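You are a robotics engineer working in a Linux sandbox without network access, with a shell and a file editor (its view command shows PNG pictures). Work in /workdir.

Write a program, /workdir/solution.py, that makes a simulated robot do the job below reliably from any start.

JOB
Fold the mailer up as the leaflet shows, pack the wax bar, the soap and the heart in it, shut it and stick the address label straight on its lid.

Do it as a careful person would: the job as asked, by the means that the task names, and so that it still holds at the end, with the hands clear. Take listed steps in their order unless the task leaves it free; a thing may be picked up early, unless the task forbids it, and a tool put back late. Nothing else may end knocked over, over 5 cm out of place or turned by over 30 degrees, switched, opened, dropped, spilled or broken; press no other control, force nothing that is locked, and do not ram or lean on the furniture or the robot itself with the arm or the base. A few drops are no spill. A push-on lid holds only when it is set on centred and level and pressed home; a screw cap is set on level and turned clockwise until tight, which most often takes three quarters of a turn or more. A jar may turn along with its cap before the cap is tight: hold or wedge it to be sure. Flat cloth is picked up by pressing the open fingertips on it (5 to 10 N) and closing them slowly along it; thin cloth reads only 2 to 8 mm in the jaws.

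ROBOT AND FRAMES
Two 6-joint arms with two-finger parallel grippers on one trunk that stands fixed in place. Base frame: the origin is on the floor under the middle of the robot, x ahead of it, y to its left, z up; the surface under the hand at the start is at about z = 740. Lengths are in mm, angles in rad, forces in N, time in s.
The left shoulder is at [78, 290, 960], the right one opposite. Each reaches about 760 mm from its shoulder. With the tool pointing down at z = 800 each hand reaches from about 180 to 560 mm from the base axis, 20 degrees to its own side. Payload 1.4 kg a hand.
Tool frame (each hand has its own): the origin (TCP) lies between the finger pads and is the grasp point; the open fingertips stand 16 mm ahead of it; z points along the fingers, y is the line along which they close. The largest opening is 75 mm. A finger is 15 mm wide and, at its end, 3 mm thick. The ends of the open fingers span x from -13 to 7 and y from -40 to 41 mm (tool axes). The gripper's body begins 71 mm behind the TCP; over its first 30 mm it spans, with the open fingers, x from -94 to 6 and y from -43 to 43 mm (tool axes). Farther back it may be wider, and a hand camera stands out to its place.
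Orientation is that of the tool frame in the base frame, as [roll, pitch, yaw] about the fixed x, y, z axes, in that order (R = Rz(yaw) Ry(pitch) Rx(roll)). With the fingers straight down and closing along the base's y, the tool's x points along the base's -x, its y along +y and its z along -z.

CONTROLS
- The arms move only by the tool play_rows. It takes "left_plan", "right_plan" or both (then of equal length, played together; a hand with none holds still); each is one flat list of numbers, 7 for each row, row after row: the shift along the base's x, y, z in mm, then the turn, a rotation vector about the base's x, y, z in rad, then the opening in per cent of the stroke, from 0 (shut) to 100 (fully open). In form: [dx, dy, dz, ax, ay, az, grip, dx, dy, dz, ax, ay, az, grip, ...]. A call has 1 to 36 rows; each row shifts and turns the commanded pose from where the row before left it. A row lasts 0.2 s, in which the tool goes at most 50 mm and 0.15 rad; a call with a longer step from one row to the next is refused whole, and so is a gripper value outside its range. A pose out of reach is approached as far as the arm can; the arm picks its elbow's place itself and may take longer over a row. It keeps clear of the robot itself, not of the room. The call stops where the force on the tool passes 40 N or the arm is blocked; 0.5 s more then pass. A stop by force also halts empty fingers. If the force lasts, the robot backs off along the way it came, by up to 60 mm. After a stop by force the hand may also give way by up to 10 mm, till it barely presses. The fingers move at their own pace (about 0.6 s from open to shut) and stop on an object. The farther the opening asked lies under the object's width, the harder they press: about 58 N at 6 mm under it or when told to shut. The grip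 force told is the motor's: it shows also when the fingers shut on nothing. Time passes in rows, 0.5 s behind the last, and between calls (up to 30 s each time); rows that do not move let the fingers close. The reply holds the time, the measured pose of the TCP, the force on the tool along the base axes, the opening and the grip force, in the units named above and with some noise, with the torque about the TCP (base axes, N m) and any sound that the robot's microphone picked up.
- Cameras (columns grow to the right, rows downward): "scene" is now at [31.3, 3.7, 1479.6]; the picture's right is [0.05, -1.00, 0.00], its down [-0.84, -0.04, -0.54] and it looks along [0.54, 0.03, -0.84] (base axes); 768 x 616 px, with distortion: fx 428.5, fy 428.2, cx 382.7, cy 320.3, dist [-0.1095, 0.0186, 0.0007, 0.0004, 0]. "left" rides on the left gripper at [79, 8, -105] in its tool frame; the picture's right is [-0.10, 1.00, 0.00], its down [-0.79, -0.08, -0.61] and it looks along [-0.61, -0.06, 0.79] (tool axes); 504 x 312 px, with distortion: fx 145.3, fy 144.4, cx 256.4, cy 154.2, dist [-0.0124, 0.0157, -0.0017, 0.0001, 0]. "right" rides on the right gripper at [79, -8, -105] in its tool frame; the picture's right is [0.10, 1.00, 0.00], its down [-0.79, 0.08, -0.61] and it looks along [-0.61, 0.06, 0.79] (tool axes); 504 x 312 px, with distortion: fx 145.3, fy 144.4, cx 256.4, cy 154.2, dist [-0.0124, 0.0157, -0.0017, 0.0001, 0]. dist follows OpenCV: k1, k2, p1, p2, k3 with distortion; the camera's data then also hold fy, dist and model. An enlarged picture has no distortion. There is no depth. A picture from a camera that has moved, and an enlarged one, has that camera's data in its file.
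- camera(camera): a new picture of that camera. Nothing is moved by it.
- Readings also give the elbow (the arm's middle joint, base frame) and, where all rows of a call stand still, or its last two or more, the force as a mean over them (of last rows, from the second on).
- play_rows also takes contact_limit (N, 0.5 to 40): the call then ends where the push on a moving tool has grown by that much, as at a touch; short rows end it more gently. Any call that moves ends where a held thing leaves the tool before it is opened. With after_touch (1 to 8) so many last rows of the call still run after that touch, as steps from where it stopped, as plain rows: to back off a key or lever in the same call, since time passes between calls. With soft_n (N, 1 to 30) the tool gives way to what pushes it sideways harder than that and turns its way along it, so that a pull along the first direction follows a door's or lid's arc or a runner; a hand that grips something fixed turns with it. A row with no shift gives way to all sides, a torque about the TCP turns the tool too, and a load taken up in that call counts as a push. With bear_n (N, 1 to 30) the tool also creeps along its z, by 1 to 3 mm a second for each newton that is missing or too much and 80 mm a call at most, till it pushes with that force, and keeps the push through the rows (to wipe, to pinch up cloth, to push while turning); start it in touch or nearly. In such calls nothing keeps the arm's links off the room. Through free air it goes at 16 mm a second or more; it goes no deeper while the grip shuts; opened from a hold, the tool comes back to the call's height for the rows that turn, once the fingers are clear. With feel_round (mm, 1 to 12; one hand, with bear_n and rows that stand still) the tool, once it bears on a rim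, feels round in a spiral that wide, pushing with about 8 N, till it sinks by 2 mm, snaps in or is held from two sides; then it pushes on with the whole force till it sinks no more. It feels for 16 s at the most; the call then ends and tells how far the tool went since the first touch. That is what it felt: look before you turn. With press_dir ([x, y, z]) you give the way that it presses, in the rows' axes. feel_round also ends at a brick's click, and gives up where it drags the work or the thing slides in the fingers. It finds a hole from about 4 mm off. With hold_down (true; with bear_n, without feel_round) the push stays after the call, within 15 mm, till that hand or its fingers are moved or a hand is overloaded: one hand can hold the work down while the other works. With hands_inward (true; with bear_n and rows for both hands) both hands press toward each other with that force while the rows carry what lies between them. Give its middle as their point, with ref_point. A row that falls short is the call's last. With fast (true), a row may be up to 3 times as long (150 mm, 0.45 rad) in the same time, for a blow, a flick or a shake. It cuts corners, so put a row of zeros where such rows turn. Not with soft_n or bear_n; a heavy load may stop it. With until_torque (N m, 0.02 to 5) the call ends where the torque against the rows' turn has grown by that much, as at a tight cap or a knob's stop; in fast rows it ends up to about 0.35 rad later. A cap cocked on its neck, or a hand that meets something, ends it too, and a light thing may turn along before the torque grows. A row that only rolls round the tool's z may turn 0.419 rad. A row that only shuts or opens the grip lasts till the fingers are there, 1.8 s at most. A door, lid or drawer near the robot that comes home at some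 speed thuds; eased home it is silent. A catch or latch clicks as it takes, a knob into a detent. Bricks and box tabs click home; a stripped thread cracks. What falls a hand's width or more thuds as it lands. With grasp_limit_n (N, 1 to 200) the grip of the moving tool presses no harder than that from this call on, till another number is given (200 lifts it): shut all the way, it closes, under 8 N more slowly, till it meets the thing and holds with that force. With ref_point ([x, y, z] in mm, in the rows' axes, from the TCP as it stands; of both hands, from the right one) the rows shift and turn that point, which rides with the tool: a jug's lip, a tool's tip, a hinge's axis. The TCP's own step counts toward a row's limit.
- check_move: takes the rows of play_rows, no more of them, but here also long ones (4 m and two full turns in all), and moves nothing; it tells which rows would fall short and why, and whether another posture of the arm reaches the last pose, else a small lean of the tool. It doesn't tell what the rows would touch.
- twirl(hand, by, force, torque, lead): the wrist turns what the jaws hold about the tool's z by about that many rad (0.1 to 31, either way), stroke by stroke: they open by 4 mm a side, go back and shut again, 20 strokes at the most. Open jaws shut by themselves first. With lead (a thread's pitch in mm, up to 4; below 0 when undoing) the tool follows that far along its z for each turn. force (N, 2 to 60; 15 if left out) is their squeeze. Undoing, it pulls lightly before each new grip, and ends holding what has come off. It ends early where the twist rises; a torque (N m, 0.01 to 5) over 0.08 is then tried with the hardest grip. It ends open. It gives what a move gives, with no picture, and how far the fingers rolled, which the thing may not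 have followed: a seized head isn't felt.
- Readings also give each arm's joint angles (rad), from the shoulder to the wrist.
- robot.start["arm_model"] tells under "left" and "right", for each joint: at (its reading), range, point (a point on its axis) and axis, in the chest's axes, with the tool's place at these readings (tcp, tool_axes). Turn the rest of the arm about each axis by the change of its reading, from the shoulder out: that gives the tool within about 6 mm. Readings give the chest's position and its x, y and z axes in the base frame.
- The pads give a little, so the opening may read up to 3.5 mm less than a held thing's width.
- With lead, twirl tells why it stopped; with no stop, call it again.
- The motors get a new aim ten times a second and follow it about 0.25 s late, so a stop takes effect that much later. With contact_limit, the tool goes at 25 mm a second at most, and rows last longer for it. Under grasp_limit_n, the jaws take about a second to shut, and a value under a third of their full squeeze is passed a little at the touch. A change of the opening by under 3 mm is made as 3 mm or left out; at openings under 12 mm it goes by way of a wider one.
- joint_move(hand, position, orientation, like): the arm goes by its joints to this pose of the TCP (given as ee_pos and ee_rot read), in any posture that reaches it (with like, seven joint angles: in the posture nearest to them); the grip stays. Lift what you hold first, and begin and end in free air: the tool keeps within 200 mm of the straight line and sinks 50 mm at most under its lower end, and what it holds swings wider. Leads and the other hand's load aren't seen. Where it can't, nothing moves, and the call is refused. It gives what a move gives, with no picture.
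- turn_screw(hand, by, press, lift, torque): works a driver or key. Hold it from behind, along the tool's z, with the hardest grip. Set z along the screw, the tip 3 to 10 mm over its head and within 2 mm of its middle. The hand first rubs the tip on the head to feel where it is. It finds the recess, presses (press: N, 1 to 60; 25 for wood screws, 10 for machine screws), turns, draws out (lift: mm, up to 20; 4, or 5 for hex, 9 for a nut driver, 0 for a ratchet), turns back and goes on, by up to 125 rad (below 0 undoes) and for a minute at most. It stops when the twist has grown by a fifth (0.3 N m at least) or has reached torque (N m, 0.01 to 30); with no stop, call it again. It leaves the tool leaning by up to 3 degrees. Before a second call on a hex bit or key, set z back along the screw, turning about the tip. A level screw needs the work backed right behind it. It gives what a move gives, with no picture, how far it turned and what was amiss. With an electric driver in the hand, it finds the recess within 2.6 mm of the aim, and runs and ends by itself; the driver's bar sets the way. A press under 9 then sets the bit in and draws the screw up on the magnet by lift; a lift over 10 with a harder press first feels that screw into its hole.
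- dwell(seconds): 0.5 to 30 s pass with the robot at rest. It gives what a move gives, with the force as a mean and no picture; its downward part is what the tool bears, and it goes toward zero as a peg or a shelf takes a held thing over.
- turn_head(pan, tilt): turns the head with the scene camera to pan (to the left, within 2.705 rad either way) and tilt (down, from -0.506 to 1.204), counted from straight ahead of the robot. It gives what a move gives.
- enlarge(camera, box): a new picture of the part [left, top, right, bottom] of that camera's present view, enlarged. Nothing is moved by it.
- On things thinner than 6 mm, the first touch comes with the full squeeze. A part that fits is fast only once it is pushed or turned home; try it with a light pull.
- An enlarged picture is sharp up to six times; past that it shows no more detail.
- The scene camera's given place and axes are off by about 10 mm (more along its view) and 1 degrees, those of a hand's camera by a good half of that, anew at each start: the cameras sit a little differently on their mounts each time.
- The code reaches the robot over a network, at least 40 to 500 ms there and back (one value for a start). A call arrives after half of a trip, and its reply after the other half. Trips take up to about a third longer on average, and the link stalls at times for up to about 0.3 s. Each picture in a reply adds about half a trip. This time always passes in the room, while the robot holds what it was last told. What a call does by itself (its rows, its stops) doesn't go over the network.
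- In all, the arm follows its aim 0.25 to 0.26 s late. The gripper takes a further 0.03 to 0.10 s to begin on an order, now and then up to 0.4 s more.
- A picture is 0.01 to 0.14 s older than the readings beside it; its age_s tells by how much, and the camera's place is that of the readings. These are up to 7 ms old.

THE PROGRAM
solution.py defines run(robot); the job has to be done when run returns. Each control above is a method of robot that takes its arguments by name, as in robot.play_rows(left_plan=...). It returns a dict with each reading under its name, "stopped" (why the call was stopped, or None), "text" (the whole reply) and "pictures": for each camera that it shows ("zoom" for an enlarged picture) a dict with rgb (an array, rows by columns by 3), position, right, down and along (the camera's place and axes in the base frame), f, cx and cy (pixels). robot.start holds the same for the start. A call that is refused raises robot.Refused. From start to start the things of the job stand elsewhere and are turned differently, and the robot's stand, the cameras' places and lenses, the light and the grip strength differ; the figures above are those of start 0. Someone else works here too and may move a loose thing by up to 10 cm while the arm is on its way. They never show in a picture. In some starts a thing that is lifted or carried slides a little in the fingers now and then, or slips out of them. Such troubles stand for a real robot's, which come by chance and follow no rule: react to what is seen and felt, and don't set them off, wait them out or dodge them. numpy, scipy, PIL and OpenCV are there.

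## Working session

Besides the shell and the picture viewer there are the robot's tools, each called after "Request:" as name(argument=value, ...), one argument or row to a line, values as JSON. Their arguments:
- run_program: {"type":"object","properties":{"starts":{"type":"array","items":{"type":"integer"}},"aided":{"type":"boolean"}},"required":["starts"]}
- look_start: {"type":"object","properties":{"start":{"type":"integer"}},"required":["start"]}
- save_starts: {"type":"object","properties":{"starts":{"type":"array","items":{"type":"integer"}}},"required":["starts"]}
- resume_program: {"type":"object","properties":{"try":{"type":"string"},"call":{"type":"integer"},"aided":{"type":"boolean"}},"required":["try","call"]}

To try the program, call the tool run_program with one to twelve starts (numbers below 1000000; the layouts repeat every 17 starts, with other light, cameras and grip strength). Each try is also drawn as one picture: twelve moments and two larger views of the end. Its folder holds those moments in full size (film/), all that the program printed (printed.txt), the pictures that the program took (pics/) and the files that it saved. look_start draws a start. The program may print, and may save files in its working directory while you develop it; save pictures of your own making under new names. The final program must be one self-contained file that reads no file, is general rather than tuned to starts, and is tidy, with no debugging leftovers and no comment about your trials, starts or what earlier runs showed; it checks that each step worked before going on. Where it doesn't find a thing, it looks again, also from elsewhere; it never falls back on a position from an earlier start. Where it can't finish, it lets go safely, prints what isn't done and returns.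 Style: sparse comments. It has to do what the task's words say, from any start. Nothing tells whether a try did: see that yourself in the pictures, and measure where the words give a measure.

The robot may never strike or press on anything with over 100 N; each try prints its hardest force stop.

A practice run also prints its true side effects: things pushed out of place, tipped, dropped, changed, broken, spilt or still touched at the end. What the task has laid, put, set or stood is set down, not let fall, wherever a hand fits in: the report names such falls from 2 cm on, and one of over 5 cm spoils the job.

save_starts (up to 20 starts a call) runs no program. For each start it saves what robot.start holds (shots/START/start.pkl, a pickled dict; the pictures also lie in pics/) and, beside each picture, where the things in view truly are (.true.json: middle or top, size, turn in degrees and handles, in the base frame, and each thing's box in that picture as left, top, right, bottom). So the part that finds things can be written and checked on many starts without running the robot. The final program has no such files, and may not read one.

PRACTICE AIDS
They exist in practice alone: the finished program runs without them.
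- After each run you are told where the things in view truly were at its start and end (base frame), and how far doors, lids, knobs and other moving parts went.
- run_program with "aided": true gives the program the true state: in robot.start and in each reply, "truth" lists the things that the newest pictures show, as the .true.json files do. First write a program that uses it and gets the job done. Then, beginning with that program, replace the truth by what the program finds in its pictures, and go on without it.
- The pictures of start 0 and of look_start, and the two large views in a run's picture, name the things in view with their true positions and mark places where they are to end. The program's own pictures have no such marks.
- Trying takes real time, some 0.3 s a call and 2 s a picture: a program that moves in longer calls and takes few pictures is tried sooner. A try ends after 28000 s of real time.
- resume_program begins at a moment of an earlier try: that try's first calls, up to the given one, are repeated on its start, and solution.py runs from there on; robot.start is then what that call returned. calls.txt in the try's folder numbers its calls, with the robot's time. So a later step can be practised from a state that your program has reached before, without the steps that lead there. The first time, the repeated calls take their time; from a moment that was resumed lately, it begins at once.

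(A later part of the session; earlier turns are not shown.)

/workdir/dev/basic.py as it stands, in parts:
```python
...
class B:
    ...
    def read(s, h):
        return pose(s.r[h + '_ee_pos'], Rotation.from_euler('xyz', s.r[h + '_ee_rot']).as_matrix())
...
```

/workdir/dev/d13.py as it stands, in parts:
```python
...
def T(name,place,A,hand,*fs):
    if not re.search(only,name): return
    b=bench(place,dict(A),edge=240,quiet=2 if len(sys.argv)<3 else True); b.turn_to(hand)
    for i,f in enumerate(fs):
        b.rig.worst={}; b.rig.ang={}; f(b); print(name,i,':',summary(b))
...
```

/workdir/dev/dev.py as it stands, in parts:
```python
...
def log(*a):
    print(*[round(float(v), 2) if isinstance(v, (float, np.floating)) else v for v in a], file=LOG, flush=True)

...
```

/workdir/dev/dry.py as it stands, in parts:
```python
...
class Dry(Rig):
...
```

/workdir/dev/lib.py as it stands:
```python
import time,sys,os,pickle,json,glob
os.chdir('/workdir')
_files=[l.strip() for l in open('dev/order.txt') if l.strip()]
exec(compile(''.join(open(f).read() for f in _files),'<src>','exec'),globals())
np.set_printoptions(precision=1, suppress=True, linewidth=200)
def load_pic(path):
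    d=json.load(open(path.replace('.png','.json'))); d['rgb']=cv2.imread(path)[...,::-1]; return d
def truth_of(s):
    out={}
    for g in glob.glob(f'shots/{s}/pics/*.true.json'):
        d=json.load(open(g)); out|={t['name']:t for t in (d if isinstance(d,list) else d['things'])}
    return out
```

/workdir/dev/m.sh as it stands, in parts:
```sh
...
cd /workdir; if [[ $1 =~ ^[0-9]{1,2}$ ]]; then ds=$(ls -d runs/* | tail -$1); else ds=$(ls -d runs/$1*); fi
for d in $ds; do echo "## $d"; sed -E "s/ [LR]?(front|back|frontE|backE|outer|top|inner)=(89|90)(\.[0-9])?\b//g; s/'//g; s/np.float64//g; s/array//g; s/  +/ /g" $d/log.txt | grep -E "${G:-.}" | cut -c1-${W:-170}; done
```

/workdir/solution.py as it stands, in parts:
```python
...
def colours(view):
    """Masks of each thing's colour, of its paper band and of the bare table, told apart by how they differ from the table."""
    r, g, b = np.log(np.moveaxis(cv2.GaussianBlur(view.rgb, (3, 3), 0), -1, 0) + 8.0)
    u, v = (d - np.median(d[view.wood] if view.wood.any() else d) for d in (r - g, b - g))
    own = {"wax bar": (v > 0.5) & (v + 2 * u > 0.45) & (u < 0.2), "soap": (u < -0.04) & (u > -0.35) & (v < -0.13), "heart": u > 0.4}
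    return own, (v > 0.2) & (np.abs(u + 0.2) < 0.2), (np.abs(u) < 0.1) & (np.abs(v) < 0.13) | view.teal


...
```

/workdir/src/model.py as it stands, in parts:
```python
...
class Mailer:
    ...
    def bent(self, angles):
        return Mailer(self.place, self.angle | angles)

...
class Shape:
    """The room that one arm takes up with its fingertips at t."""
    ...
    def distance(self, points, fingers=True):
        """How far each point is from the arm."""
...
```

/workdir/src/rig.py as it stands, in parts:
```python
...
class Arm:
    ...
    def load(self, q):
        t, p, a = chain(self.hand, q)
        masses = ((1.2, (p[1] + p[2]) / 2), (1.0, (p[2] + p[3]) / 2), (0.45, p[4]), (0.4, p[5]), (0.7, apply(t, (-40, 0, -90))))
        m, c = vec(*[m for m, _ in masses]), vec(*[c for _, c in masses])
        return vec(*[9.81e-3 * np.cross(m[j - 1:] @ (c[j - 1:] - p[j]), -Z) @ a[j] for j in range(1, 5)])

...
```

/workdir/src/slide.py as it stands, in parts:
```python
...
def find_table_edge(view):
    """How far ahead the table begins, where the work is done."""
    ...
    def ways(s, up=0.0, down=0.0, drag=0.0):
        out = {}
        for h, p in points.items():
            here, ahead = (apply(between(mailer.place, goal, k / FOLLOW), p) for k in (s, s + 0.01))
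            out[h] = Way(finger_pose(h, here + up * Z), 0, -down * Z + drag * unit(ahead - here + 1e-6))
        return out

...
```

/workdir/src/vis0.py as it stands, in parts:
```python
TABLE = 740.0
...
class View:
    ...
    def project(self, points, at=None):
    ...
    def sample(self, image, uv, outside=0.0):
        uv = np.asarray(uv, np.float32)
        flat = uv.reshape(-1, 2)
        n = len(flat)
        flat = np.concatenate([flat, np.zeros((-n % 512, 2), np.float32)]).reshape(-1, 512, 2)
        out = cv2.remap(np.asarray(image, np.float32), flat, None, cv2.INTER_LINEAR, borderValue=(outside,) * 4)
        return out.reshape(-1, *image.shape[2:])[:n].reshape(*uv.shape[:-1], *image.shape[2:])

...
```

View /workdir/pics/a.png

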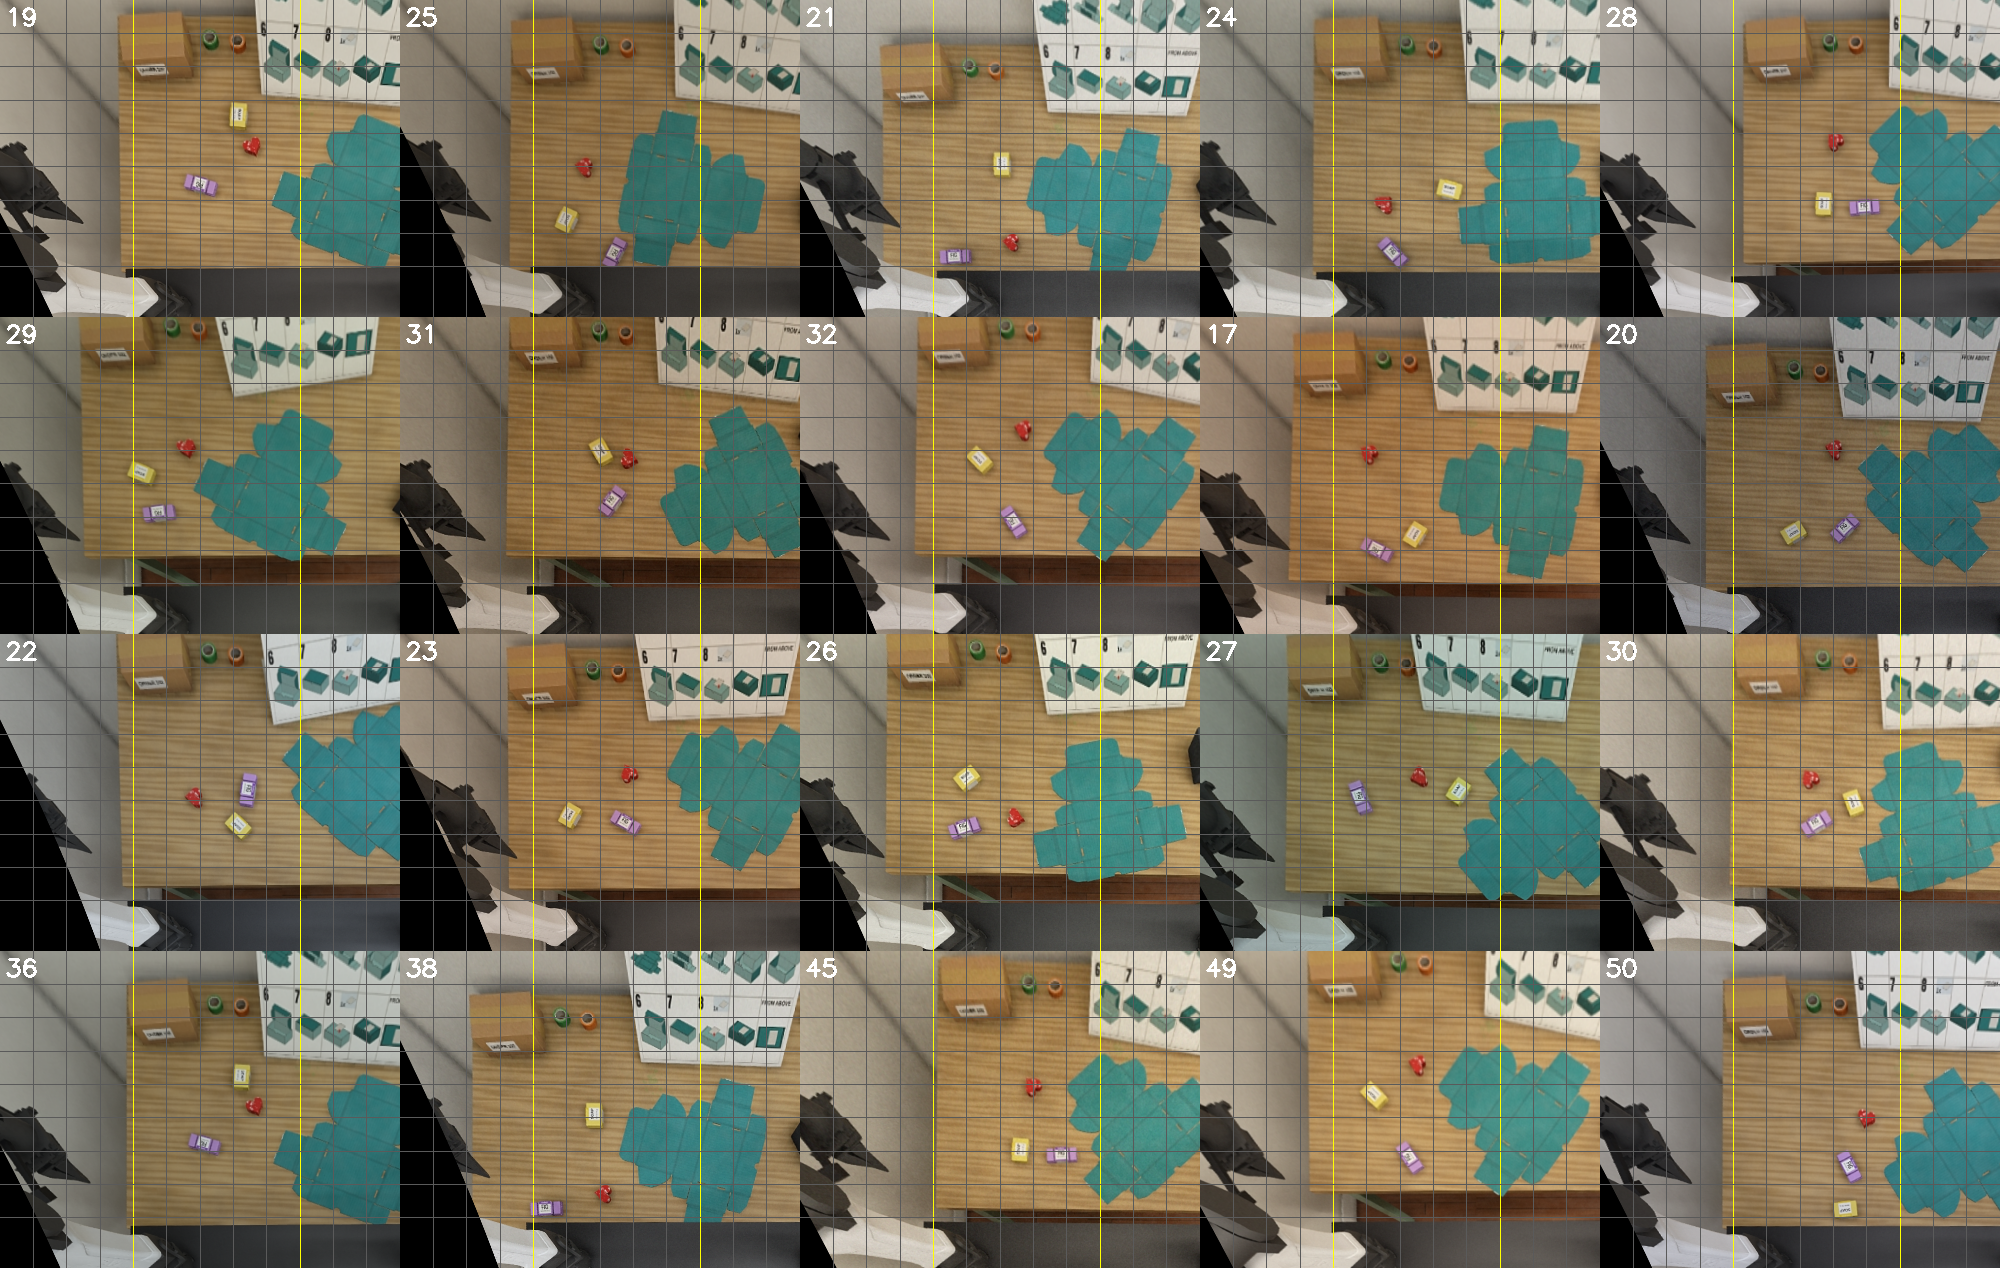

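```bash
cd /workdir && cat dev/d13.py dev/dry.py; cat src/model.py
```

```text
exec(open('/workdir/dev/dry.py').read())
def log(*a):
    if a[0]=='go' and a[3]<0: print(a,end=' ')
def S(*a,**k): pass
Q=LS=keep=V=S
DEEP=False
Dry.catch_up=lambda s,h: None; Dry.reply={"stopped":None}
DryBench.look=lambda s,*a,**k: s.mailer.angle
only=sys.argv[1] if len(sys.argv)>1 else '.'
def T(name,place,A,hand,*fs):
    if not re.search(only,name): return
    b=bench(place,dict(A),edge=240,quiet=2 if len(sys.argv)<3 else True); b.turn_to(hand)
    for i,f in enumerate(fs):
        b.rig.worst={}; b.rig.ang={}; f(b); print(name,i,':',summary(b))
A={'front':78,'back':85,'left back ear':-26,'right back ear':-26}
T('back',level(390,-10,0),{'back':10,'lid':10},R,lambda b:raise_back(b,156))
T('front',level(390,-10,0),A|{'front':0},R,lambda b:raise_front(b))
T('earsR',level(432,54,-24),A,R,lambda b:hold_at(b,level(400,45,-90),-58),fold_ears,lambda b:(b.park(R),release(b)))
A|={'right back ear':92,'right front ear':96,'back':74}
T('earsL',level(400,45,-90),A,L,lambda b:hold_at(b,level(385,0,-90),-58),fold_ears,lambda b:(b.park(L),release(b)))
A|={'left back ear':92,'left front ear':96,'back':71}
def half(b): b.mailer=b.mailer.bent({b.name('outer'):50,b.name('top'):49,b.name('inner'):4,'back':85})
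def done(b): b.mailer=b.mailer.bent({b.name('outer'):89,b.name('top'):90,b.name('inner'):90,'back':89})
T('wallL',level(385,0,-90),A,L,lambda b:hold_at(b,level(400,0,-90),-20),stand_back,lambda b:(raise_side(b),half(b),b.park(L)),lambda b:(roll_side(b),done(b),b.park(L),release(b)),seat_side)
A|={'left outer':90,'left top':90,'left inner':90,'back':88,'front':88}
T('wallR',level(400,0,-90),A,R,lambda b:hold_at(b,level(400,150,-90),-20),lambda b:(raise_side(b),half(b),b.park(R),move_to(b,level(400,60,-90))),lambda b:(roll_side(b),done(b),b.park(R),release(b)),seat_side)
A|={'right outer':90,'right top':90,'right inner':90}
T('tuck',level(400,60,-90),A,R,lambda b:hold_at(b,level(435,95,-90),-45,10,-46),fold_tuck,lambda b:b.park(R))
A|={'tuck':48,'lid':2}
T('wingR',level(435,95,-90),A,R,lambda b:hold_at(b,level(390,50,-90),-45,10,-46),fold_wing,lambda b:(b.park(R),release(b)))
A|={'right wing':90}
T('wingL',level(390,50,-90),A,L,lambda b:hold_at(b,level(380,-45,-90),-45,10,-46),fold_wing,lambda b:(b.park(L),b.carry(R,PACKING),release(b)))
A|={'left wing':88,'lid':0}
def pick(b,name,place,grip,width,lean,tilt):
    low=grasp_pose(place@grip,lean,tilt); b.rig.way[L]=Way(shifted(low,38*Z),width); return low
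T('pack',PACKING,A,L,*[lambda b,n=n,x=x:pack_good(b,n,x,{n:level(470,462,20)}) for n,x in (('wax bar',-35),('soap',33),('heart',-3))],lambda b:make_room(b,-3,47),lambda b:draw_in(b,61),lambda b:draw_in(b,-62),shut_lid)
exec(open('/workdir/dev/lib.py').read())
def log(*a): print(*a)
def show(*a): pass
def checkpoint(*a): pass
def S(b,tag,*a,**k): print('--',tag)
P=Q=S
REST={'front':79,'back':78,'front ear':98,'back ear':98,'wing':90,'tuck':80,'lid':0,'outer':51,'top':26,'inner':29}
class FakeRobot:
    def __getattr__(s,k): return lambda **kw: {'text':'','stopped':None}
class Dry(Rig):
    quiet=True
    def __init__(s):
        s.robot=FakeRobot(); s.arm={h:Arm(h) for h in HANDS}; s.way={h:Way(PARK[h],0) for h in HANDS}; s.ang={}; s.clicked=False; s.rel=None; s.worst={}
    def at(s,h): return s.way[h].t
    def width(s,h): return max(s.way[h].gap,2.5)
    def force(s,h): return s.way[h].force
    def ask(s,*a,**k): pass
    def settle(s,*a,**k): pass
    def check(s,ways,ang,moving):
        m=s.b.mailer.bent(ang); poses=m.poses(); out={}
        sh={h:Shape(s.arm[h],w.t,w.gap) for h,w in ways.items()}; cmd={}
        for h,w in ways.items():
            q,_=s.arm[h].joints(w.t); cmd[h]=Shape(s.arm[h],s.arm[h].tip(q+s.arm[h].lever(q)@w.force/s.GAIN),w.gap) if w.force.any() else sh[h]
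        for h,w in ways.items():
            k=h[0].upper()
            if not s.carrying:
              for n in PANELS:
                d=apply(poses[n],PANELS[n].dots); r=np.min([np.linalg.norm(d-apply(w.t,(0,j*w.gap/2,0)),axis=1) for j in (1,-1)],0); ok=(r>14)&(r<330)
                if ok.any(): out[k+':'+n]=(sh[h].distance(d[ok])-1.35-np.minimum(8,0.1*r[ok]-1)).min()
            if h in moving:
                bl=sh[h].balls()[:-7]
                out[k+' room']=min(sh[h].room,cmd[h].room+.08)*100-12; out[k+' table']=sh[h].off_table()-8; out[k+' trunk']=cmd[h].off_trunk()-12
                out[k+' feeder']=(np.maximum(bl[:,1]+270,bl[:,2]-820)-bl[:,3]).min()-8; out[k+' leaflet']=(680+0.2*(bl[:,2]-740)-bl[:,0]-bl[:,3]).min()-10
        out['apart']=min(sh[L].apart(sh[R]),cmd[L].apart(cmd[R]))-15
        return out
    carrying=False
    def move(s,paths,step=30,joint=False,**kw):
        paths={h:p if isinstance(p,list) else [p] for h,p in paths.items() if p is not None}
        for i,(here,there) in enumerate(s.legs(paths)):
            a0=s.ang; a1=dict(a0)
            for p in paths.values(): a1|=getattr(p[min(i,len(p)-1)],'angles',{})
            worst={}
            for u in ((.25,.5,.75,1) if joint else (.5,1)):
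                ways=dict(s.way)
                for h,w in there.items():
                    t=blend(here[h].t,w.t,u)
                    if joint: qa,qb=(s.arm[h].joints(x.t)[0] for x in (here[h],w)); t=s.arm[h].tip(qa+(qb-qa)*u)
                    ways[h]=Way(t,w.gap,w.force)
                for k,v in s.check(ways,{n:a0.get(n,s.b.mailer.angle[n])*(1-u)+a*u for n,a in a1.items()},there).items(): worst[k]=min(worst.get(k,99),v)
            s.ang=a1; s.way|=there
            bad=sorted((v,k) for k,v in worst.items() if v<0)
            for v,k in bad: s.worst[k]=min(s.worst.get(k,0),v)
            if s.quiet!=2 and (bad or not s.quiet):
                print(' '.join(f"{h[0].upper()}{np.round(apply(inv(s.b.mailer.place),w.t[:3,3])).astype(int)} q{np.round(np.degrees(s.arm[h].joints(w.t)[0])).astype(int)}" for h,w in there.items()),'J' if joint else '',', '.join(f'{k} {v:.0f}' for v,k in bad[:5]))
        return True
    def travel(s,paths,**kw): return s.move(paths,joint=True)
class DryBench(Bench):
    def push(s,part,angles,*a,**k):
        w=super().push(part,angles,*a,**k); w.angles={s.name(n):v for n,v in angles.items()}; return w
    def fold(s,hand,ways,hold=0): s.rig.move({hand:ways}); return 0
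    def look(s,*cr,**k):
        s.mailer=s.mailer.bent({s.name(n):REST[n.replace('left ','').replace('right ','')] for c in cr for n in c[0].split('+')}); s.rig.ang={}; return s.mailer.angle
    def carry(s,*a,**k):
        s.rig.carrying=True; r=super().carry(*a,**k); s.rig.carrying=False; return r
def bench(place,angles,edge=200,quiet=True):
    r=Dry(); r.quiet=quiet; r.b=DryBench(r,Mailer(place,angles),edge); return r.b

def summary(b,drop='^$'): return ', '.join(f'{k} {v:.0f}' for k,v in sorted(b.rig.worst.items(),key=lambda kv:kv[1]) if not re.search(drop,k))


class Panel:
    """A stiff piece of the mailer, with its crease, in the flat blank's coordinates."""

    def __init__(self, parent, hinge, out, corners):
        self.parent = parent
        c = vec(*corners)
        self.corners = c if cv2.contourArea(np.float32(c), True) > 0 else c[::-1]
        # The crease's frame: x runs out along the flat panel, y along the crease, z up.
        self.crease = pose((*hinge, CARD / 2), frame(Z, np.cross(Z, (*out, 0))))
        side = np.roll(self.corners, -1, 0) - self.corners
        self.normals = side[:, ::-1] * (1, -1) / np.linalg.norm(side, axis=1, keepdims=True)
        self.offsets = (self.normals * self.corners).sum(1)
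        lo, hi = self.corners.min(0), self.corners.max(0)
        grid = np.mgrid[lo[0] + 3:hi[0]:8, lo[1] + 3:hi[1]:8].reshape(2, -1).T
        dots = np.concatenate([self.corners, along_polygon(self.corners, 5, 0)[0], grid[self.beyond(grid) < 0]])
        self.dots = np.column_stack([dots, np.full(len(dots), CARD / 2)])
        self.rim, along = along_polygon(self.corners, 4.0, 1.5)
        self.rim_along = np.column_stack([along, np.zeros(len(along))])
        self.face = grid[self.beyond(grid) < -4][::3]

    def beyond(self, p):
        return (p[..., :2] @ self.normals.T - self.offsets).max(-1)


def make_panels():
    def both(half):
        return flat_outline(vec(*half))

    panels = {"floor": Panel(None, (0, 0), (1, 0), both([(98.25, -59), (98.25, 59)])),
              "front": Panel("floor", (0, -59), (0, -1), both([(94.8, -121.3), (94.8, -59)])),
              "back": Panel("floor", (0, 59), (0, 1), both([(94.8, 59), (94.8, 122)])),
              "lid": Panel("back", (0, 122), (0, 1), both([(87.05, 122), (87.05, 236.9)])),
              "tuck": Panel("lid", (0, 236.9), (0, 1), both([(82.5, 236.9), (82.2, 272), (80.2, 281), (75, 288), (68, 292), (59, 293.5)]))}
    ear = vec((94.8, 63), (146.5, 63), (149.5, 66), (149.5, 104), (124, 117.5), (94.8, 119.5))
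    wing = vec((87.05, 124), (97, 126.6), (106.5, 131), (115, 138), (123, 146), (132.2, 158.6), (141, 173.8), (141, 211), (87.05, 230))
    for hand in HANDS:
        s = -SIDE[hand]
        for name, parent, x, y, corners in (
                ("front ear", "front", 94.8, -91, ear * (1, -1)), ("back ear", "back", 94.8, 91, ear), ("wing", "lid", 87.05, 192, wing),
                ("outer", "floor", 98.25, 0, [(98.25, -60.1), (161.3, -60.1), (161.3, 60.1), (98.25, 60.1)]),
                ("top", hand + " outer", 161.3, 0, [(161.3, -56), (168.1, -55.7), (168.1, 55.7), (161.3, 56)]),
                ("inner", hand + " top", 168.1, 0, [(168.1, -55.7), (229, -53), (229, 53), (168.1, 55.7)])):
            panels[hand + " " + name] = Panel(parent, (s * x, y), (s, 0), vec(*corners) * (s, 1))
    return panels


PANELS = make_panels()


class Mailer:
    """Where the mailer lies and how far each crease is folded, in degrees."""

    def __init__(self, place, angles=None):
        self.place = place
        self.angle = dict.fromkeys(PANELS, 0.0) | (angles or {})

    def bent(self, angles):
        return Mailer(self.place, self.angle | angles)

    def poses(self):
        out = {None: self.place}
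        for name, p in PANELS.items():
            out[name] = out[p.parent] @ p.crease @ pose((0, 0, 0), turn(Y, -self.angle[name])) @ inv(p.crease)
        return out

    def crease(self, name):
        return self.poses()[PANELS[name].parent] @ PANELS[name].crease

    def dots(self, names=PANELS):
        poses = self.poses()
        return np.concatenate([apply(poses[n], PANELS[n].dots) for n in names])


def hull(points):
    """Planes that bound the points: the hull's faces, and more that cut its sharp corners."""
    ways = vec(*[unit(d) for d in np.mgrid[-1:2, -1:2, -1:2].reshape(3, -1).T if d.any()])
    planes = np.concatenate([spatial.ConvexHull(points).equations, np.column_stack([ways, -(points @ ways.T).max(0)])])
    return np.unique(planes.round(4), axis=0)


def brick(xs, ys, zs):
    return vec(*[(x, y, z) for x in xs for y in ys for z in zs])


FINGER_CUTS = [brick((6, x), (0, y), (z,)) for x, y, z in ((-5, 2, 0), (-31, 5.5, -25), (-64, 15, -50), (-94, 24, -60), (-94, 24, -72))]
FINGER = [np.concatenate(pair) for pair in zip(FINGER_CUTS, FINGER_CUTS[1:])]
BODY = [brick((-94, 6), (-45, 45), (-72, -97)), brick((61, 97), (-26, 26), (-102, -140)), brick((0, 70), (-14, 14), (-105, -135))]
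FINGER_HULLS, BODY_HULLS = [hull(p) for p in FINGER], [hull(p) for p in BODY]


def to_segment(points, a, b):
    s = np.clip((points - a) @ (b - a) / ((b - a) @ (b - a)), 0, 1)
    return np.linalg.norm(points - a - s[:, None] * (b - a), axis=1)


class Shape:
    """The room that one arm takes up with its fingertips at t."""

    def __init__(self, arm, t, gap=0.0):
        q, self.room = arm.joints(t)
        self.t, self.gap = t, gap
        tool, p, axes = chain(arm.hand, q)
        p = apply(t @ inv(tool @ TIP), [*p[:5], p[4] + 68 * SIDE[arm.hand] * axes[4]])
        self.links = [(apply(t, (-44, 0, -110)), p[4], 33), (p[5], p[4], 35), (p[4], p[3], 43), (p[3], p[2], 45), (p[2], p[1], 50)]

    def distance(self, points, fingers=True):
        """How far each point is from the arm."""
        v = apply(inv(self.t), points)
        d = [(v @ h[:, :3].T + h[:, 3]).max(1) for h in BODY_HULLS]
        if fingers:
            v[:, 1] = np.abs(v[:, 1]) - self.gap / 2
            d += [(v @ h[:, :3].T + h[:, 3]).max(1) for h in FINGER_HULLS]
        return np.min(d + [to_segment(points, a, b) - r for a, b, r in self.links], 0)

    def parts(self):
        fingers = [(p + (0, self.gap / 2, 0)) * (1, s, 1) for p in FINGER for s in (1, -1)]
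        return [(apply(self.t, p), 0) for p in fingers + BODY] + [(vec(a, b), r) for a, b, r in self.links]

    def balls(self):
        finger = np.concatenate(FINGER_CUTS) + (0, self.gap / 2, 0)
        corners = apply(self.t, np.concatenate([finger, finger * (1, -1, 1), brick((-94, -44, 6), (-45, 0, 45), (-72, -97)), BODY[1]]))
        balls = [(*(a + (b - a) * s), r) for a, b, r in self.links for s in np.linspace(0, 1, 5)]
        return np.concatenate([np.column_stack([corners, np.zeros(len(corners))]), balls])

    def apart(self, other):
        return min((a.distance(b[:, :3]) - b[:, 3]).min() for a, b in ((self, other.balls()), (other, self.balls())))

    def off_table(self):
        b = np.delete(self.balls(), np.r_[0:8, 20:28], 0)
        return (b[:, 2] - b[:, 3]).min() - TABLE

    def off_trunk(self):
        b = self.balls()[:-7]
        return (np.linalg.norm(np.maximum(np.abs(b[:, :3] - (0, 0, 800)) - (165, 500, 50), 0), axis=1) - b[:, 3]).min()


def hand_pose(p, lean_x, lean_y, spin):
    """Fingertips at p, the camera toward the bearing spin, and the wrist then leaned toward x and y, in degrees."""
    return pose(p, rot(vec(-lean_y, lean_x, 0) * DEG) @ turn(Z, spin + 180) @ DOWN)
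```

```bash
cd /workdir && cat > dev/d14.py <<'E'
import sys
sys.argv=['x','back|front|ears|wall|tuck|wing']
src=open('/workdir/dev/d13.py').read()
head,rest=src.split("A={'front':78",1)
exec(head)
G=np.mgrid[200:701:10,200:561:10,756:757].reshape(3,-1).T.astype(float)
D=np.full(len(G),999.0); WHO=['']*len(G); cur=['']
old=Dry.check
def check(s,ways,ang,moving):
    for h,w in ways.items():
        d=Shape(s.arm[h],w.t,w.gap).distance(G.copy())
        np.minimum(D,d,out=D)
    dots=s.b.mailer.bent(ang).dots()[::3]; dots=dots[dots[:,2]<760]
    if len(dots): np.minimum(D,spatial.cKDTree(dots[:,:2]).query(G[:,:2])[0],out=D)
    return {}
Dry.check=check
exec("A={'front':78"+rest)
M=D.reshape(51,37)
print('    ',' '.join(f'{y:3d}' for y in range(560,199,-10)))
for i in range(50,-1,-2): print(200+10*i,'',' '.join(f'{min(v,99):3.0f}' for v in M[i,::-1]))
E
python3 dev/d14.py 2>&1 | tail -28
```

```text
wingL 2 : 
     560 550 540 530 520 510 500 490 480 470 460 450 440 430 420 410 400 390 380 370 360 350 340 330 320 310 300 290 280 270 260 250 240 230 220 210 200
700   99  99  99  99  99  99  99  99  99  99  99  99  99  99  99  99  99  99  99  99  99  99  99  99  99  99  99  99  99  99  99  99  99  99  99  99  99
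680   99  99  99  99  99  99  99  99  99  99  99  99  99  99  99  99  99  99  99  99  99  99  99  99  99  99  99  99  99  99  98  98  98  96  94  91  89
660   99  99  99  99  99  99  99  99  99  99  99  99  99  99  99  99  99  99  99  99  99  99  99  99  99  99  97  93  91  89  86  82  80  78  76  74  72
640   99  99  99  99  99  99  99  99  99  99  99  99  99  99  99  99  99  99  99  99  99  99  99  99  97  94  90  87  84  80  75  70  64  60  58  56  54
620   99  99  99  99  99  99  99  99  99  99  99  99  99  99  99  99  99  99  99  99  99  99  99  97  92  89  86  83  80  74  69  64  58  53  48  43  37
600   99  99  99  99  99  99  99  99  99  99  99  99  99  99  99  99  99  99  99  99  99  99  99  94  90  86  83  81  74  68  63  58  52  47  42  36  31
580   99  99  99  99  99  99  99  99  99  99  99  99  99  99  99  99  99  99  99  99  99  99  99  95  90  87  83  77  68  62  57  51  46  41  36  30  25
560   99  99  99  99  99  99  94  91  87  85  83  82  82  83  85  87  91  95  96  97  98  98  96  91  87  82  78  72  62  56  51  45  40  35  30  24  19
540   99  99  99  95  89  84  79  75  71  68  66  65  65  66  68  71  75  79  84  84  84  84  84  83  83  79  72  66  57  50  45  39  34  29  23  18  13
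520   99  97  90  83  77  71  66  61  57  53  51  50  50  51  53  57  61  66  66  66  64  64  64  64  64  63  61  60  52  44  39  33  28  23  17  12   8
500   96  89  81  74  68  61  55  49  44  41  38  36  36  38  41  44  47  46  46  46  46  44  44  44  44  44  42  41  43  38  33  27  22  17  11   6   6
480   92  84  76  69  61  55  48  41  36  31  28  27  27  28  31  36  33  29  26  26  26  26  24  24  24  24  24  23  27  24  23  20  19  14  10  12   7
460   90  82  74  67  59  52  45  38  32  28  24  23  23  24  28  26  21  15  11   7   7   6  11   7   9   7   7   8  14   8   9   2   2   2   1   4   2
440   92  84  76  68  61  54  46  40  35  30  27  25  25  27  30  26  21  15   9   4   3   3   9   5   8   5   6   7   8   3   7   2   4   5   2   4   3
420   96  89  81  74  67  60  53  47  42  38  35  34  34  35  34  26  21  15   9   4   3   3   9   5   8   5   6   7   8   1   8   3   2   4   3   0   1
400   99  96  89  82  76  69  63  58  53  50  47  45  45  44  34  26  21  15   9   4   3   3   9   5   8   5   6   7   6   4   4   3   1   1   1   3   3
380   99  99  99  93  87  81  75  70  66  62  59  57  53  44  34  26  21  15   9   4   3   3   9   5   8   5   6  -1  -1   4  -1   2  -1   0   0   1   2
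360   99  99  99  99  97  91  85  79  74  70  67  63  53  44  34  26  21  15   9   4   3   3   9   5   8   5   4  -2  -2   4  -1   0  -1   0  -2  -1   4
340   99  99  99  99  99  99  93  88  83  79  73  63  53  44  36  28  25  21  17  14  14  14  16  16  14  16  14  14   9   7   6   2  -0  -2   2   1   2
320   99  99  99  99  99  99  96  90  84  79  73  68  62  55  47  43  39  35  34  34  32  29  30  32  34  34  34  30  24  20  15  11   9   9   6  10  12
300   99  99  99  99  99  99  96  90  84  79  73  68  62  56  51  45  40  34  33  31  34  37  39  38  38  38  38  34  27  21  15  13  14  19  18  15  18
280   99  99  99  99  99  99  96  90  84  79  73  68  62  56  51  45  40  34  33  31  33  35  38  38  38  38  39  35  28  21  17  18  23  30  30  27  18
260   99  99  99  99  99  99  96  90  84  79  73  68  62  56  51  45  40  34  33  31  30  30  31  34  37  38  39  36  31  28  27  28  33  38  29  19  11
240   99  99  99  99  99  99  96  90  84  79  73  68  62  56  52  48  44  41  38  34  31  27  28  27  31  31  34  36  34  34  33  34  39  39  30  21  11
220   99  99  99  99  99  99  99  95  90  86  82  77  69  63  56  52  48  46  44  42  40  38  35  37  35  38  38  41  43  41  41  43  47  47  38  30  24
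200   99  99  99  99  99  99  99  99  99  99  96  89  81  75  69  62  59  56  54  52  51  49  48  47  47  47  50  50  53  54  54  55  55  57  52  46  40
```

```bash
cd /workdir && cat > dev/t21.py <<'E'
exec(open('dev/lib.py').read())
def table_side(view, edge):
    grid = np.moveaxis(np.mgrid[edge + 40:640:4, 380:600:2, TABLE:TABLE + 1], 0, -1)[:, :, 0]
    m=view.sample(colours(view)[2], view.project(grid)).mean(0)
    return 380 + 2 * (m > 0.4).sum(), m
for d in sorted(glob.glob('runs/07[678]_start*'),key=lambda d:int(d[-2:])%17):
    l=[x for x in open(d+'/log.txt') if x.startswith('survey')][0]
    n=int(re.search(r'CHECKPOINT survey call (\d+)',open(d+'/log.txt').read())[1])
    st=pickle.load(open(d+'/cp_survey.pkl','rb'))[1][0][2]
    sc=st['rig'][2]['scene'][2]; v=object.__new__(View); v.__dict__.update(sc)
    y,m=table_side(v,st['edge'])
    print(d,int(d[-2:])%17,round(st['edge']),round(find_table_edge(v)),y,''.join(str(int(k*9.9)) for k in m[::2]))
E
python3 dev/t21.py
```

```text
runs/078_start17 0 232 234 600 7777788999999999999999999999999999999999999999999999999
runs/076_start19 2 194 199 530 9999999999999999999999999999999999999400000000000000000
runs/078_start36 2 200 199 528 9999999999999999999999999999999999999100000000000000000
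runs/078_start20 3 196 193 578 9999999999999999999999999999999999999999999999999300000
runs/078_start38 4 181 181 600 9999999999999999999999999999999999999999999999999999999
runs/077_start21 4 184 181 600 9999999999999999999999999999999999999999999999999999999
runs/078_start22 5 206 222 522 9999999999999999999999999999999999960000000000000000000
runs/078_start23 6 231 228 600 9999999888877777777888899999999999999999999999999999999
runs/077_start24 7 179 189 522 9999999999999999999999999999999999851000000000000000000
runs/076_start25 8 188 189 574 8887777778888999999999999999999999999999999999994000000
runs/078_start26 9 277 271 600 5555555666778889999999999999999999999999999999999999999
runs/078_start27 10 244 241 600 9888777666777788899999999999999999999999999999999999999
runs/077_start28 11 233 231 486 9999999999999999999999999951000000000000000000000000000
runs/078_start45 11 230 234 466 9999999999999999999996100000000000000000000000000000000
runs/077_start29 12 276 279 600 8888888888776666666678888887888899999999999999999999999
runs/078_start30 13 235 234 526 9999999999999999999999999999999999996000000000000000000
runs/077_start31 14 286 282 588 9999999999999999999999999999999999999999999999999998200
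runs/077_start32 15 279 282 576 7777788889999999999999999999999999999999999999999000000
runs/078_start49 15 282 285 576 7777788889999999999999999999999999999999999999999300000
runs/078_start50 16 180 180 548 9999999999999999999999999999999999999999962000000000000
```

```bash
cd /workdir && for d in runs/078_start*; do echo "## $d $(grep EXTRA $d/log.txt)"; sed -n '/==== 10/,/==== 11/p' $d/log.txt | grep -E "^packed|between|spread|drawn|RETRY|pick" | sed -E "s/np.float64//g; s/array//g; s/'//g; s/  +/ /g; s/R\[.*//" | tail -n +3 | cut -c1-200; done
```

```text
## runs/078_start17 EXTRA 12
packed {wax bar: (463, ([-35.1, 3.5])), soap: (484, ([33.8, -4.4])), heart: (0, 0)}
497 between L[-3.5 6.9 9.1] e[-1.4 -0.4 1.3] f[ 0. -0.1 -0.6] g0.0
498 spread L[ 0.4 7.9 10.1] e[4.4 0.6 2.2] f[-0.6 -0.4 -0.2] g58.9 
packed {wax bar: (472, ([-54.2, 6.2])), soap: (431, ([64.1, -1.9])), heart: (0, 0)}
packed {wax bar: (491, ([-54.3, 6.1])), soap: (443, ([64. , -1.7])), heart: (340, ([4.2, 4.2]))}
528 drawn @=(420, 54, 741, -59, 0) L[45. 9.1 27.1] e[8. 1.8 8.4] f[ 0.2 0.5 -3.2] g0.0
packed {wax bar: (477, ([-54. , 6.3])), soap: (441, ([63.6, -1.6])), heart: (342, ([4.2, 4.1]))}
537 drawn L[46.9 8. 26.3] e[9.9 0.8 7.6] f[-0.3 0.1 -2.7] g0.0
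packed {wax bar: (478, ([-54.1, 6.5])), soap: (446, ([63.4, -1.1])), heart: (344, ([4.2, 4.1]))}
## runs/078_start20 EXTRA 0
packed {wax bar: (531, ([-36.2, 6.1])), soap: (499, ([35.3, -2.5])), heart: (0, 0)}
527 between L[-2.6 4.4 6.1] e[-0.7 -2.9 -1.7] f[-0. 0.3 0.2] g0.0
528 spread L[-3.4 4.9 6.7] e[ 0.6 -2.3 -1.2] f[-0.1 0. 0.1] g46.9 
packed {wax bar: (541, ([-51.4, 8.1])), soap: (514, ([52.4, 0.5])), heart: (0, 0)}
packed {wax bar: (563, ([-54.8, 8.3])), soap: (519, ([56.2, 1. ])), heart: (339, ([-0.7, -6.8]))}
## runs/078_start22 EXTRA 0
packed {wax bar: (513, ([-37. , 5.8])), soap: (515, ([29.2, -2.7])), heart: (0, 0)}
538 between L[-9. 4.7 5.1] e[-3.6 -2.6 -2.9] f[-0.4 -0.5 0.9] g0.0
539 spread L[-9.2 5.5 5.4] e[-5.2 -1.8 -2.5] f[-0.5 -0.6 0.9] g47.0 
packed {wax bar: (546, ([-55.9, 7.7])), soap: (518, ([43.9, 0. ])), heart: (0, 0)}
packed {wax bar: (553, ([-56.3, 7.7])), soap: (529, ([47.4, 0.7])), heart: (359, ([-3.2, 8.7]))}
## runs/078_start23 EXTRA 0
packed {wax bar: (506, ([-40.4, 5.1])), soap: (508, ([28.6, -1.8])), heart: (0, 0)}
577 between L[-9.1 7.6 8.9] e[-1.7 0.3 0.8] f[-0. 0. -0.2] g0.0
578 spread L[-8. 8. 10.9] e[-4. 0.8 3. ] f[ 0.8 0.6 -1.6] g47.2 
packed {wax bar: (490, ([-64.6, 7.6])), soap: (503, ([40.8, -0.6])), heart: (0, 0)}
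packed {wax bar: (499, ([-65.1, 7.7])), soap: (508, ([40.4, -0.7])), heart: (339, ([-17.6, 3.7]))}
608 drawn L[-39.8 9. 25.9] e[-2.8 1.7 7.2] f[ 0.8 1.2 -3.9] g0.0
packed {wax bar: (539, ([-57.4, 8.6])), soap: (504, ([40.8, -0.8])), heart: (356, ([-12.4, 4. ]))}
## runs/078_start26 EXTRA 0
packed {wax bar: (504, ([-40.9, 6.5])), soap: (468, ([25.8, -3.3])), heart: (0, 0)}
520 between L[-13. 7.4 5.8] e[-4. 0.1 -2.4] f[-0.6 -0. 1.4] g0.0
521 spread L[-6.9 7.8 6.6] e[-2.9 0.5 -1.3] f[-0.3 -0.1 0.8] g46.8 
packed {wax bar: (523, ([-59.3, 6.9])), soap: (488, ([44.4, -1.8])), heart: (0, 0)}
packed {wax bar: (527, ([-59.8, 6.8])), soap: (483, ([44.3, -1.7])), heart: (353, ([-11.5, 3.1]))}
550 drawn L[-41.3 9.2 22.9] e[-4.3 1.9 4.3] f[ 0.1 1. -2.2] g0.0
packed {wax bar: (539, ([-52.2, 8.2])), soap: (485, ([44.4, -2.1])), heart: (363, ([-4.8, 4.1]))}
## runs/078_start27 EXTRA 12
packed {wax bar: (536, ([-32.4, 5.6])), soap: (527, ([33.3, -1.4])), heart: (0, 0)}
549 between L[-0.7 6.9 6.1] e[ 0.3 -0.4 -1.7] f[ 0. -0.2 0.5] g0.0
550 spread L[-2.2 7.3 6.4] e[ 1.8 0. -1.5] f[ 0. -0.3 0.5] g58.8 
packed {wax bar: (570, ([-54.9, 7. ])), soap: (557, ([57.1, 0.5])), heart: (0, 0)}
packed {wax bar: (568, ([-54.6, 7.1])), soap: (561, ([56.8, 0.6])), heart: (331, ([ 2.3, -6. ]))}
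579 drawn L[47.4 6.7 23.6] e[12.6 -0.5 4.9] f[-0.9 0.1 -1.4] g0.0
packed {wax bar: (567, ([-54.6, 7.3])), soap: (552, ([56.7, 1.8])), heart: (331, ([ 2.4, -5.9]))}
588 drawn L[45.7 6.6 23.2] e[10.9 -0.7 4.5] f[-0.2 0.3 -2. ] g0.0
packed {wax bar: (566, ([-54.8, 7.3])), soap: (559, ([54.3, 2.2])), heart: (330, ([ 2.5, -5.8]))}
## runs/078_start30 EXTRA 12
packed {wax bar: (479, ([-37.3, 3.5])), soap: (482, ([30. , -4.3])), heart: (0, 0)}
525 between L[-5. 4.7 6.4] e[ 0.2 -2.6 -1.6] f[ 0.4 0.2 -0.1] g0.0
526 spread L[-5. 3.7 6.3] e[-1. -3.5 -1.6] f[ 0.2 0.1 -0.1] g58.9 
packed {wax bar: (479, ([-63.3, 5.8])), soap: (503, ([53.4, -0.9])), heart: (0, 0)}
packed {wax bar: (480, ([-63.3, 5.8])), soap: (502, ([53.2, -0.9])), heart: (335, ([-7.4, 4.8]))}
555 drawn L[-37.1 6.2 23.3] e[-0.1 -1.1 4.7] f[ 0.3 0.8 -3.4] g0.0
packed {wax bar: (495, ([-52.7, 6.1])), soap: (503, ([53.3, -0.5])), heart: (348, ([-6.6, 4.4]))}
## runs/078_start36 EXTRA 0
packed {wax bar: (530, ([-38. , 4.6])), soap: (503, ([31.1, -2.7])), heart: (0, 0)}
532 between L[-9.2 6.8 7.8] e[-4.3 -0.5 -0.2] f[-0.2 0. 0.2] g0.0
533 spread L[-9.8 7.5 8.2] e[-5.8 0.2 0.3] f[ 0.3 0.2 -0.3] g46.7 
packed {wax bar: (546, ([-60.1, 6.5])), soap: (515, ([45.2, -1. ])), heart: (0, 0)}
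packed {wax bar: (550, ([-60.6, 7. ])), soap: (510, ([45.4, -0.8])), heart: (345, ([-11.2, -3.8]))}
562 drawn L[-44.1 8.3 24.6] e[-7.1 1.1 6. ] f[ 0.5 0.8 -3.5] g0.0
packed {wax bar: (562, ([-52.8, 7.7])), soap: (511, ([45.6, -0.8])), heart: (351, ([-5. , -4.3]))}
## runs/078_start38 EXTRA 0
packed {wax bar: (484, ([-33.9, 5.9])), soap: (0, 0), heart: (0, 0)}
packed {wax bar: (483, ([-33.7, 6. ])), soap: (521, ([30.4, 0.4])), heart: (0, 0)}
516 between L[-3.4 7.3 8.3] e[-0.3 0.1 0.4] f[-0.2 -0.2 -0.1] g0.0
517 spread L[-4.9 7.5 7.3] e[-0.9 0.3 -0.6] f[-0.3 -0.4 0.4] g47.0 
packed {wax bar: (504, ([-51.5, 5.8])), soap: (557, ([50. , 2.2])), heart: (0, 0)}
packed {wax bar: (495, ([-56. , 7.5])), soap: (560, ([53.9, 3.1])), heart: (353, ([-1.4, 7.3]))}
## runs/078_start45 EXTRA 12
## runs/078_start49 EXTRA 0
packed {wax bar: (0, 0), soap: (0, 0), heart: (0, 0)}
packed {wax bar: (534, ([-33.1, 5. ])), soap: (0, 0), heart: (0, 0)}
packed {wax bar: (530, ([-32.8, 5.4])), soap: (488, ([31.9, -2.6])), heart: (0, 0)}
522 between L[-3.9 7.1 7.4] e[-1.9 -0.2 -0.4] f[ 0.2 -0.3 -0.2] g0.0
523 spread L[-6.3 7.8 8. ] e[-2.3 0.5 0. ] f[ 0.1 -0.3 -0.1] g47.1 
packed {wax bar: (542, ([-53.9, 6.5])), soap: (499, ([50.4, -0.7])), heart: (0, 0)}
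packed {wax bar: (550, ([-57.6, 7.7])), soap: (496, ([53.9, -0.1])), heart: (346, ([-0.9, 7.4]))}
## runs/078_start50 EXTRA 0
packed {wax bar: (497, ([-36. , 7.2])), soap: (481, ([32.3, -2.9])), heart: (0, 0)}
526 between L[-3.9 7.8 7.6] e[-0.6 0.6 -0.3] f[0. 0. 0.2] g0.0
527 spread L[-4.7 8.5 7.5] e[-0.7 1.2 -0.5] f[ 0. -0.1 0.3] g46.9 
packed {wax bar: (531, ([-53.8, 6.9])), soap: (497, ([51.3, -1.1])), heart: (0, 0)}
packed {wax bar: (523, ([-56. , 6.6])), soap: (509, ([55.7, -0.8])), heart: (342, ([-0.9, -2.7]))}
```

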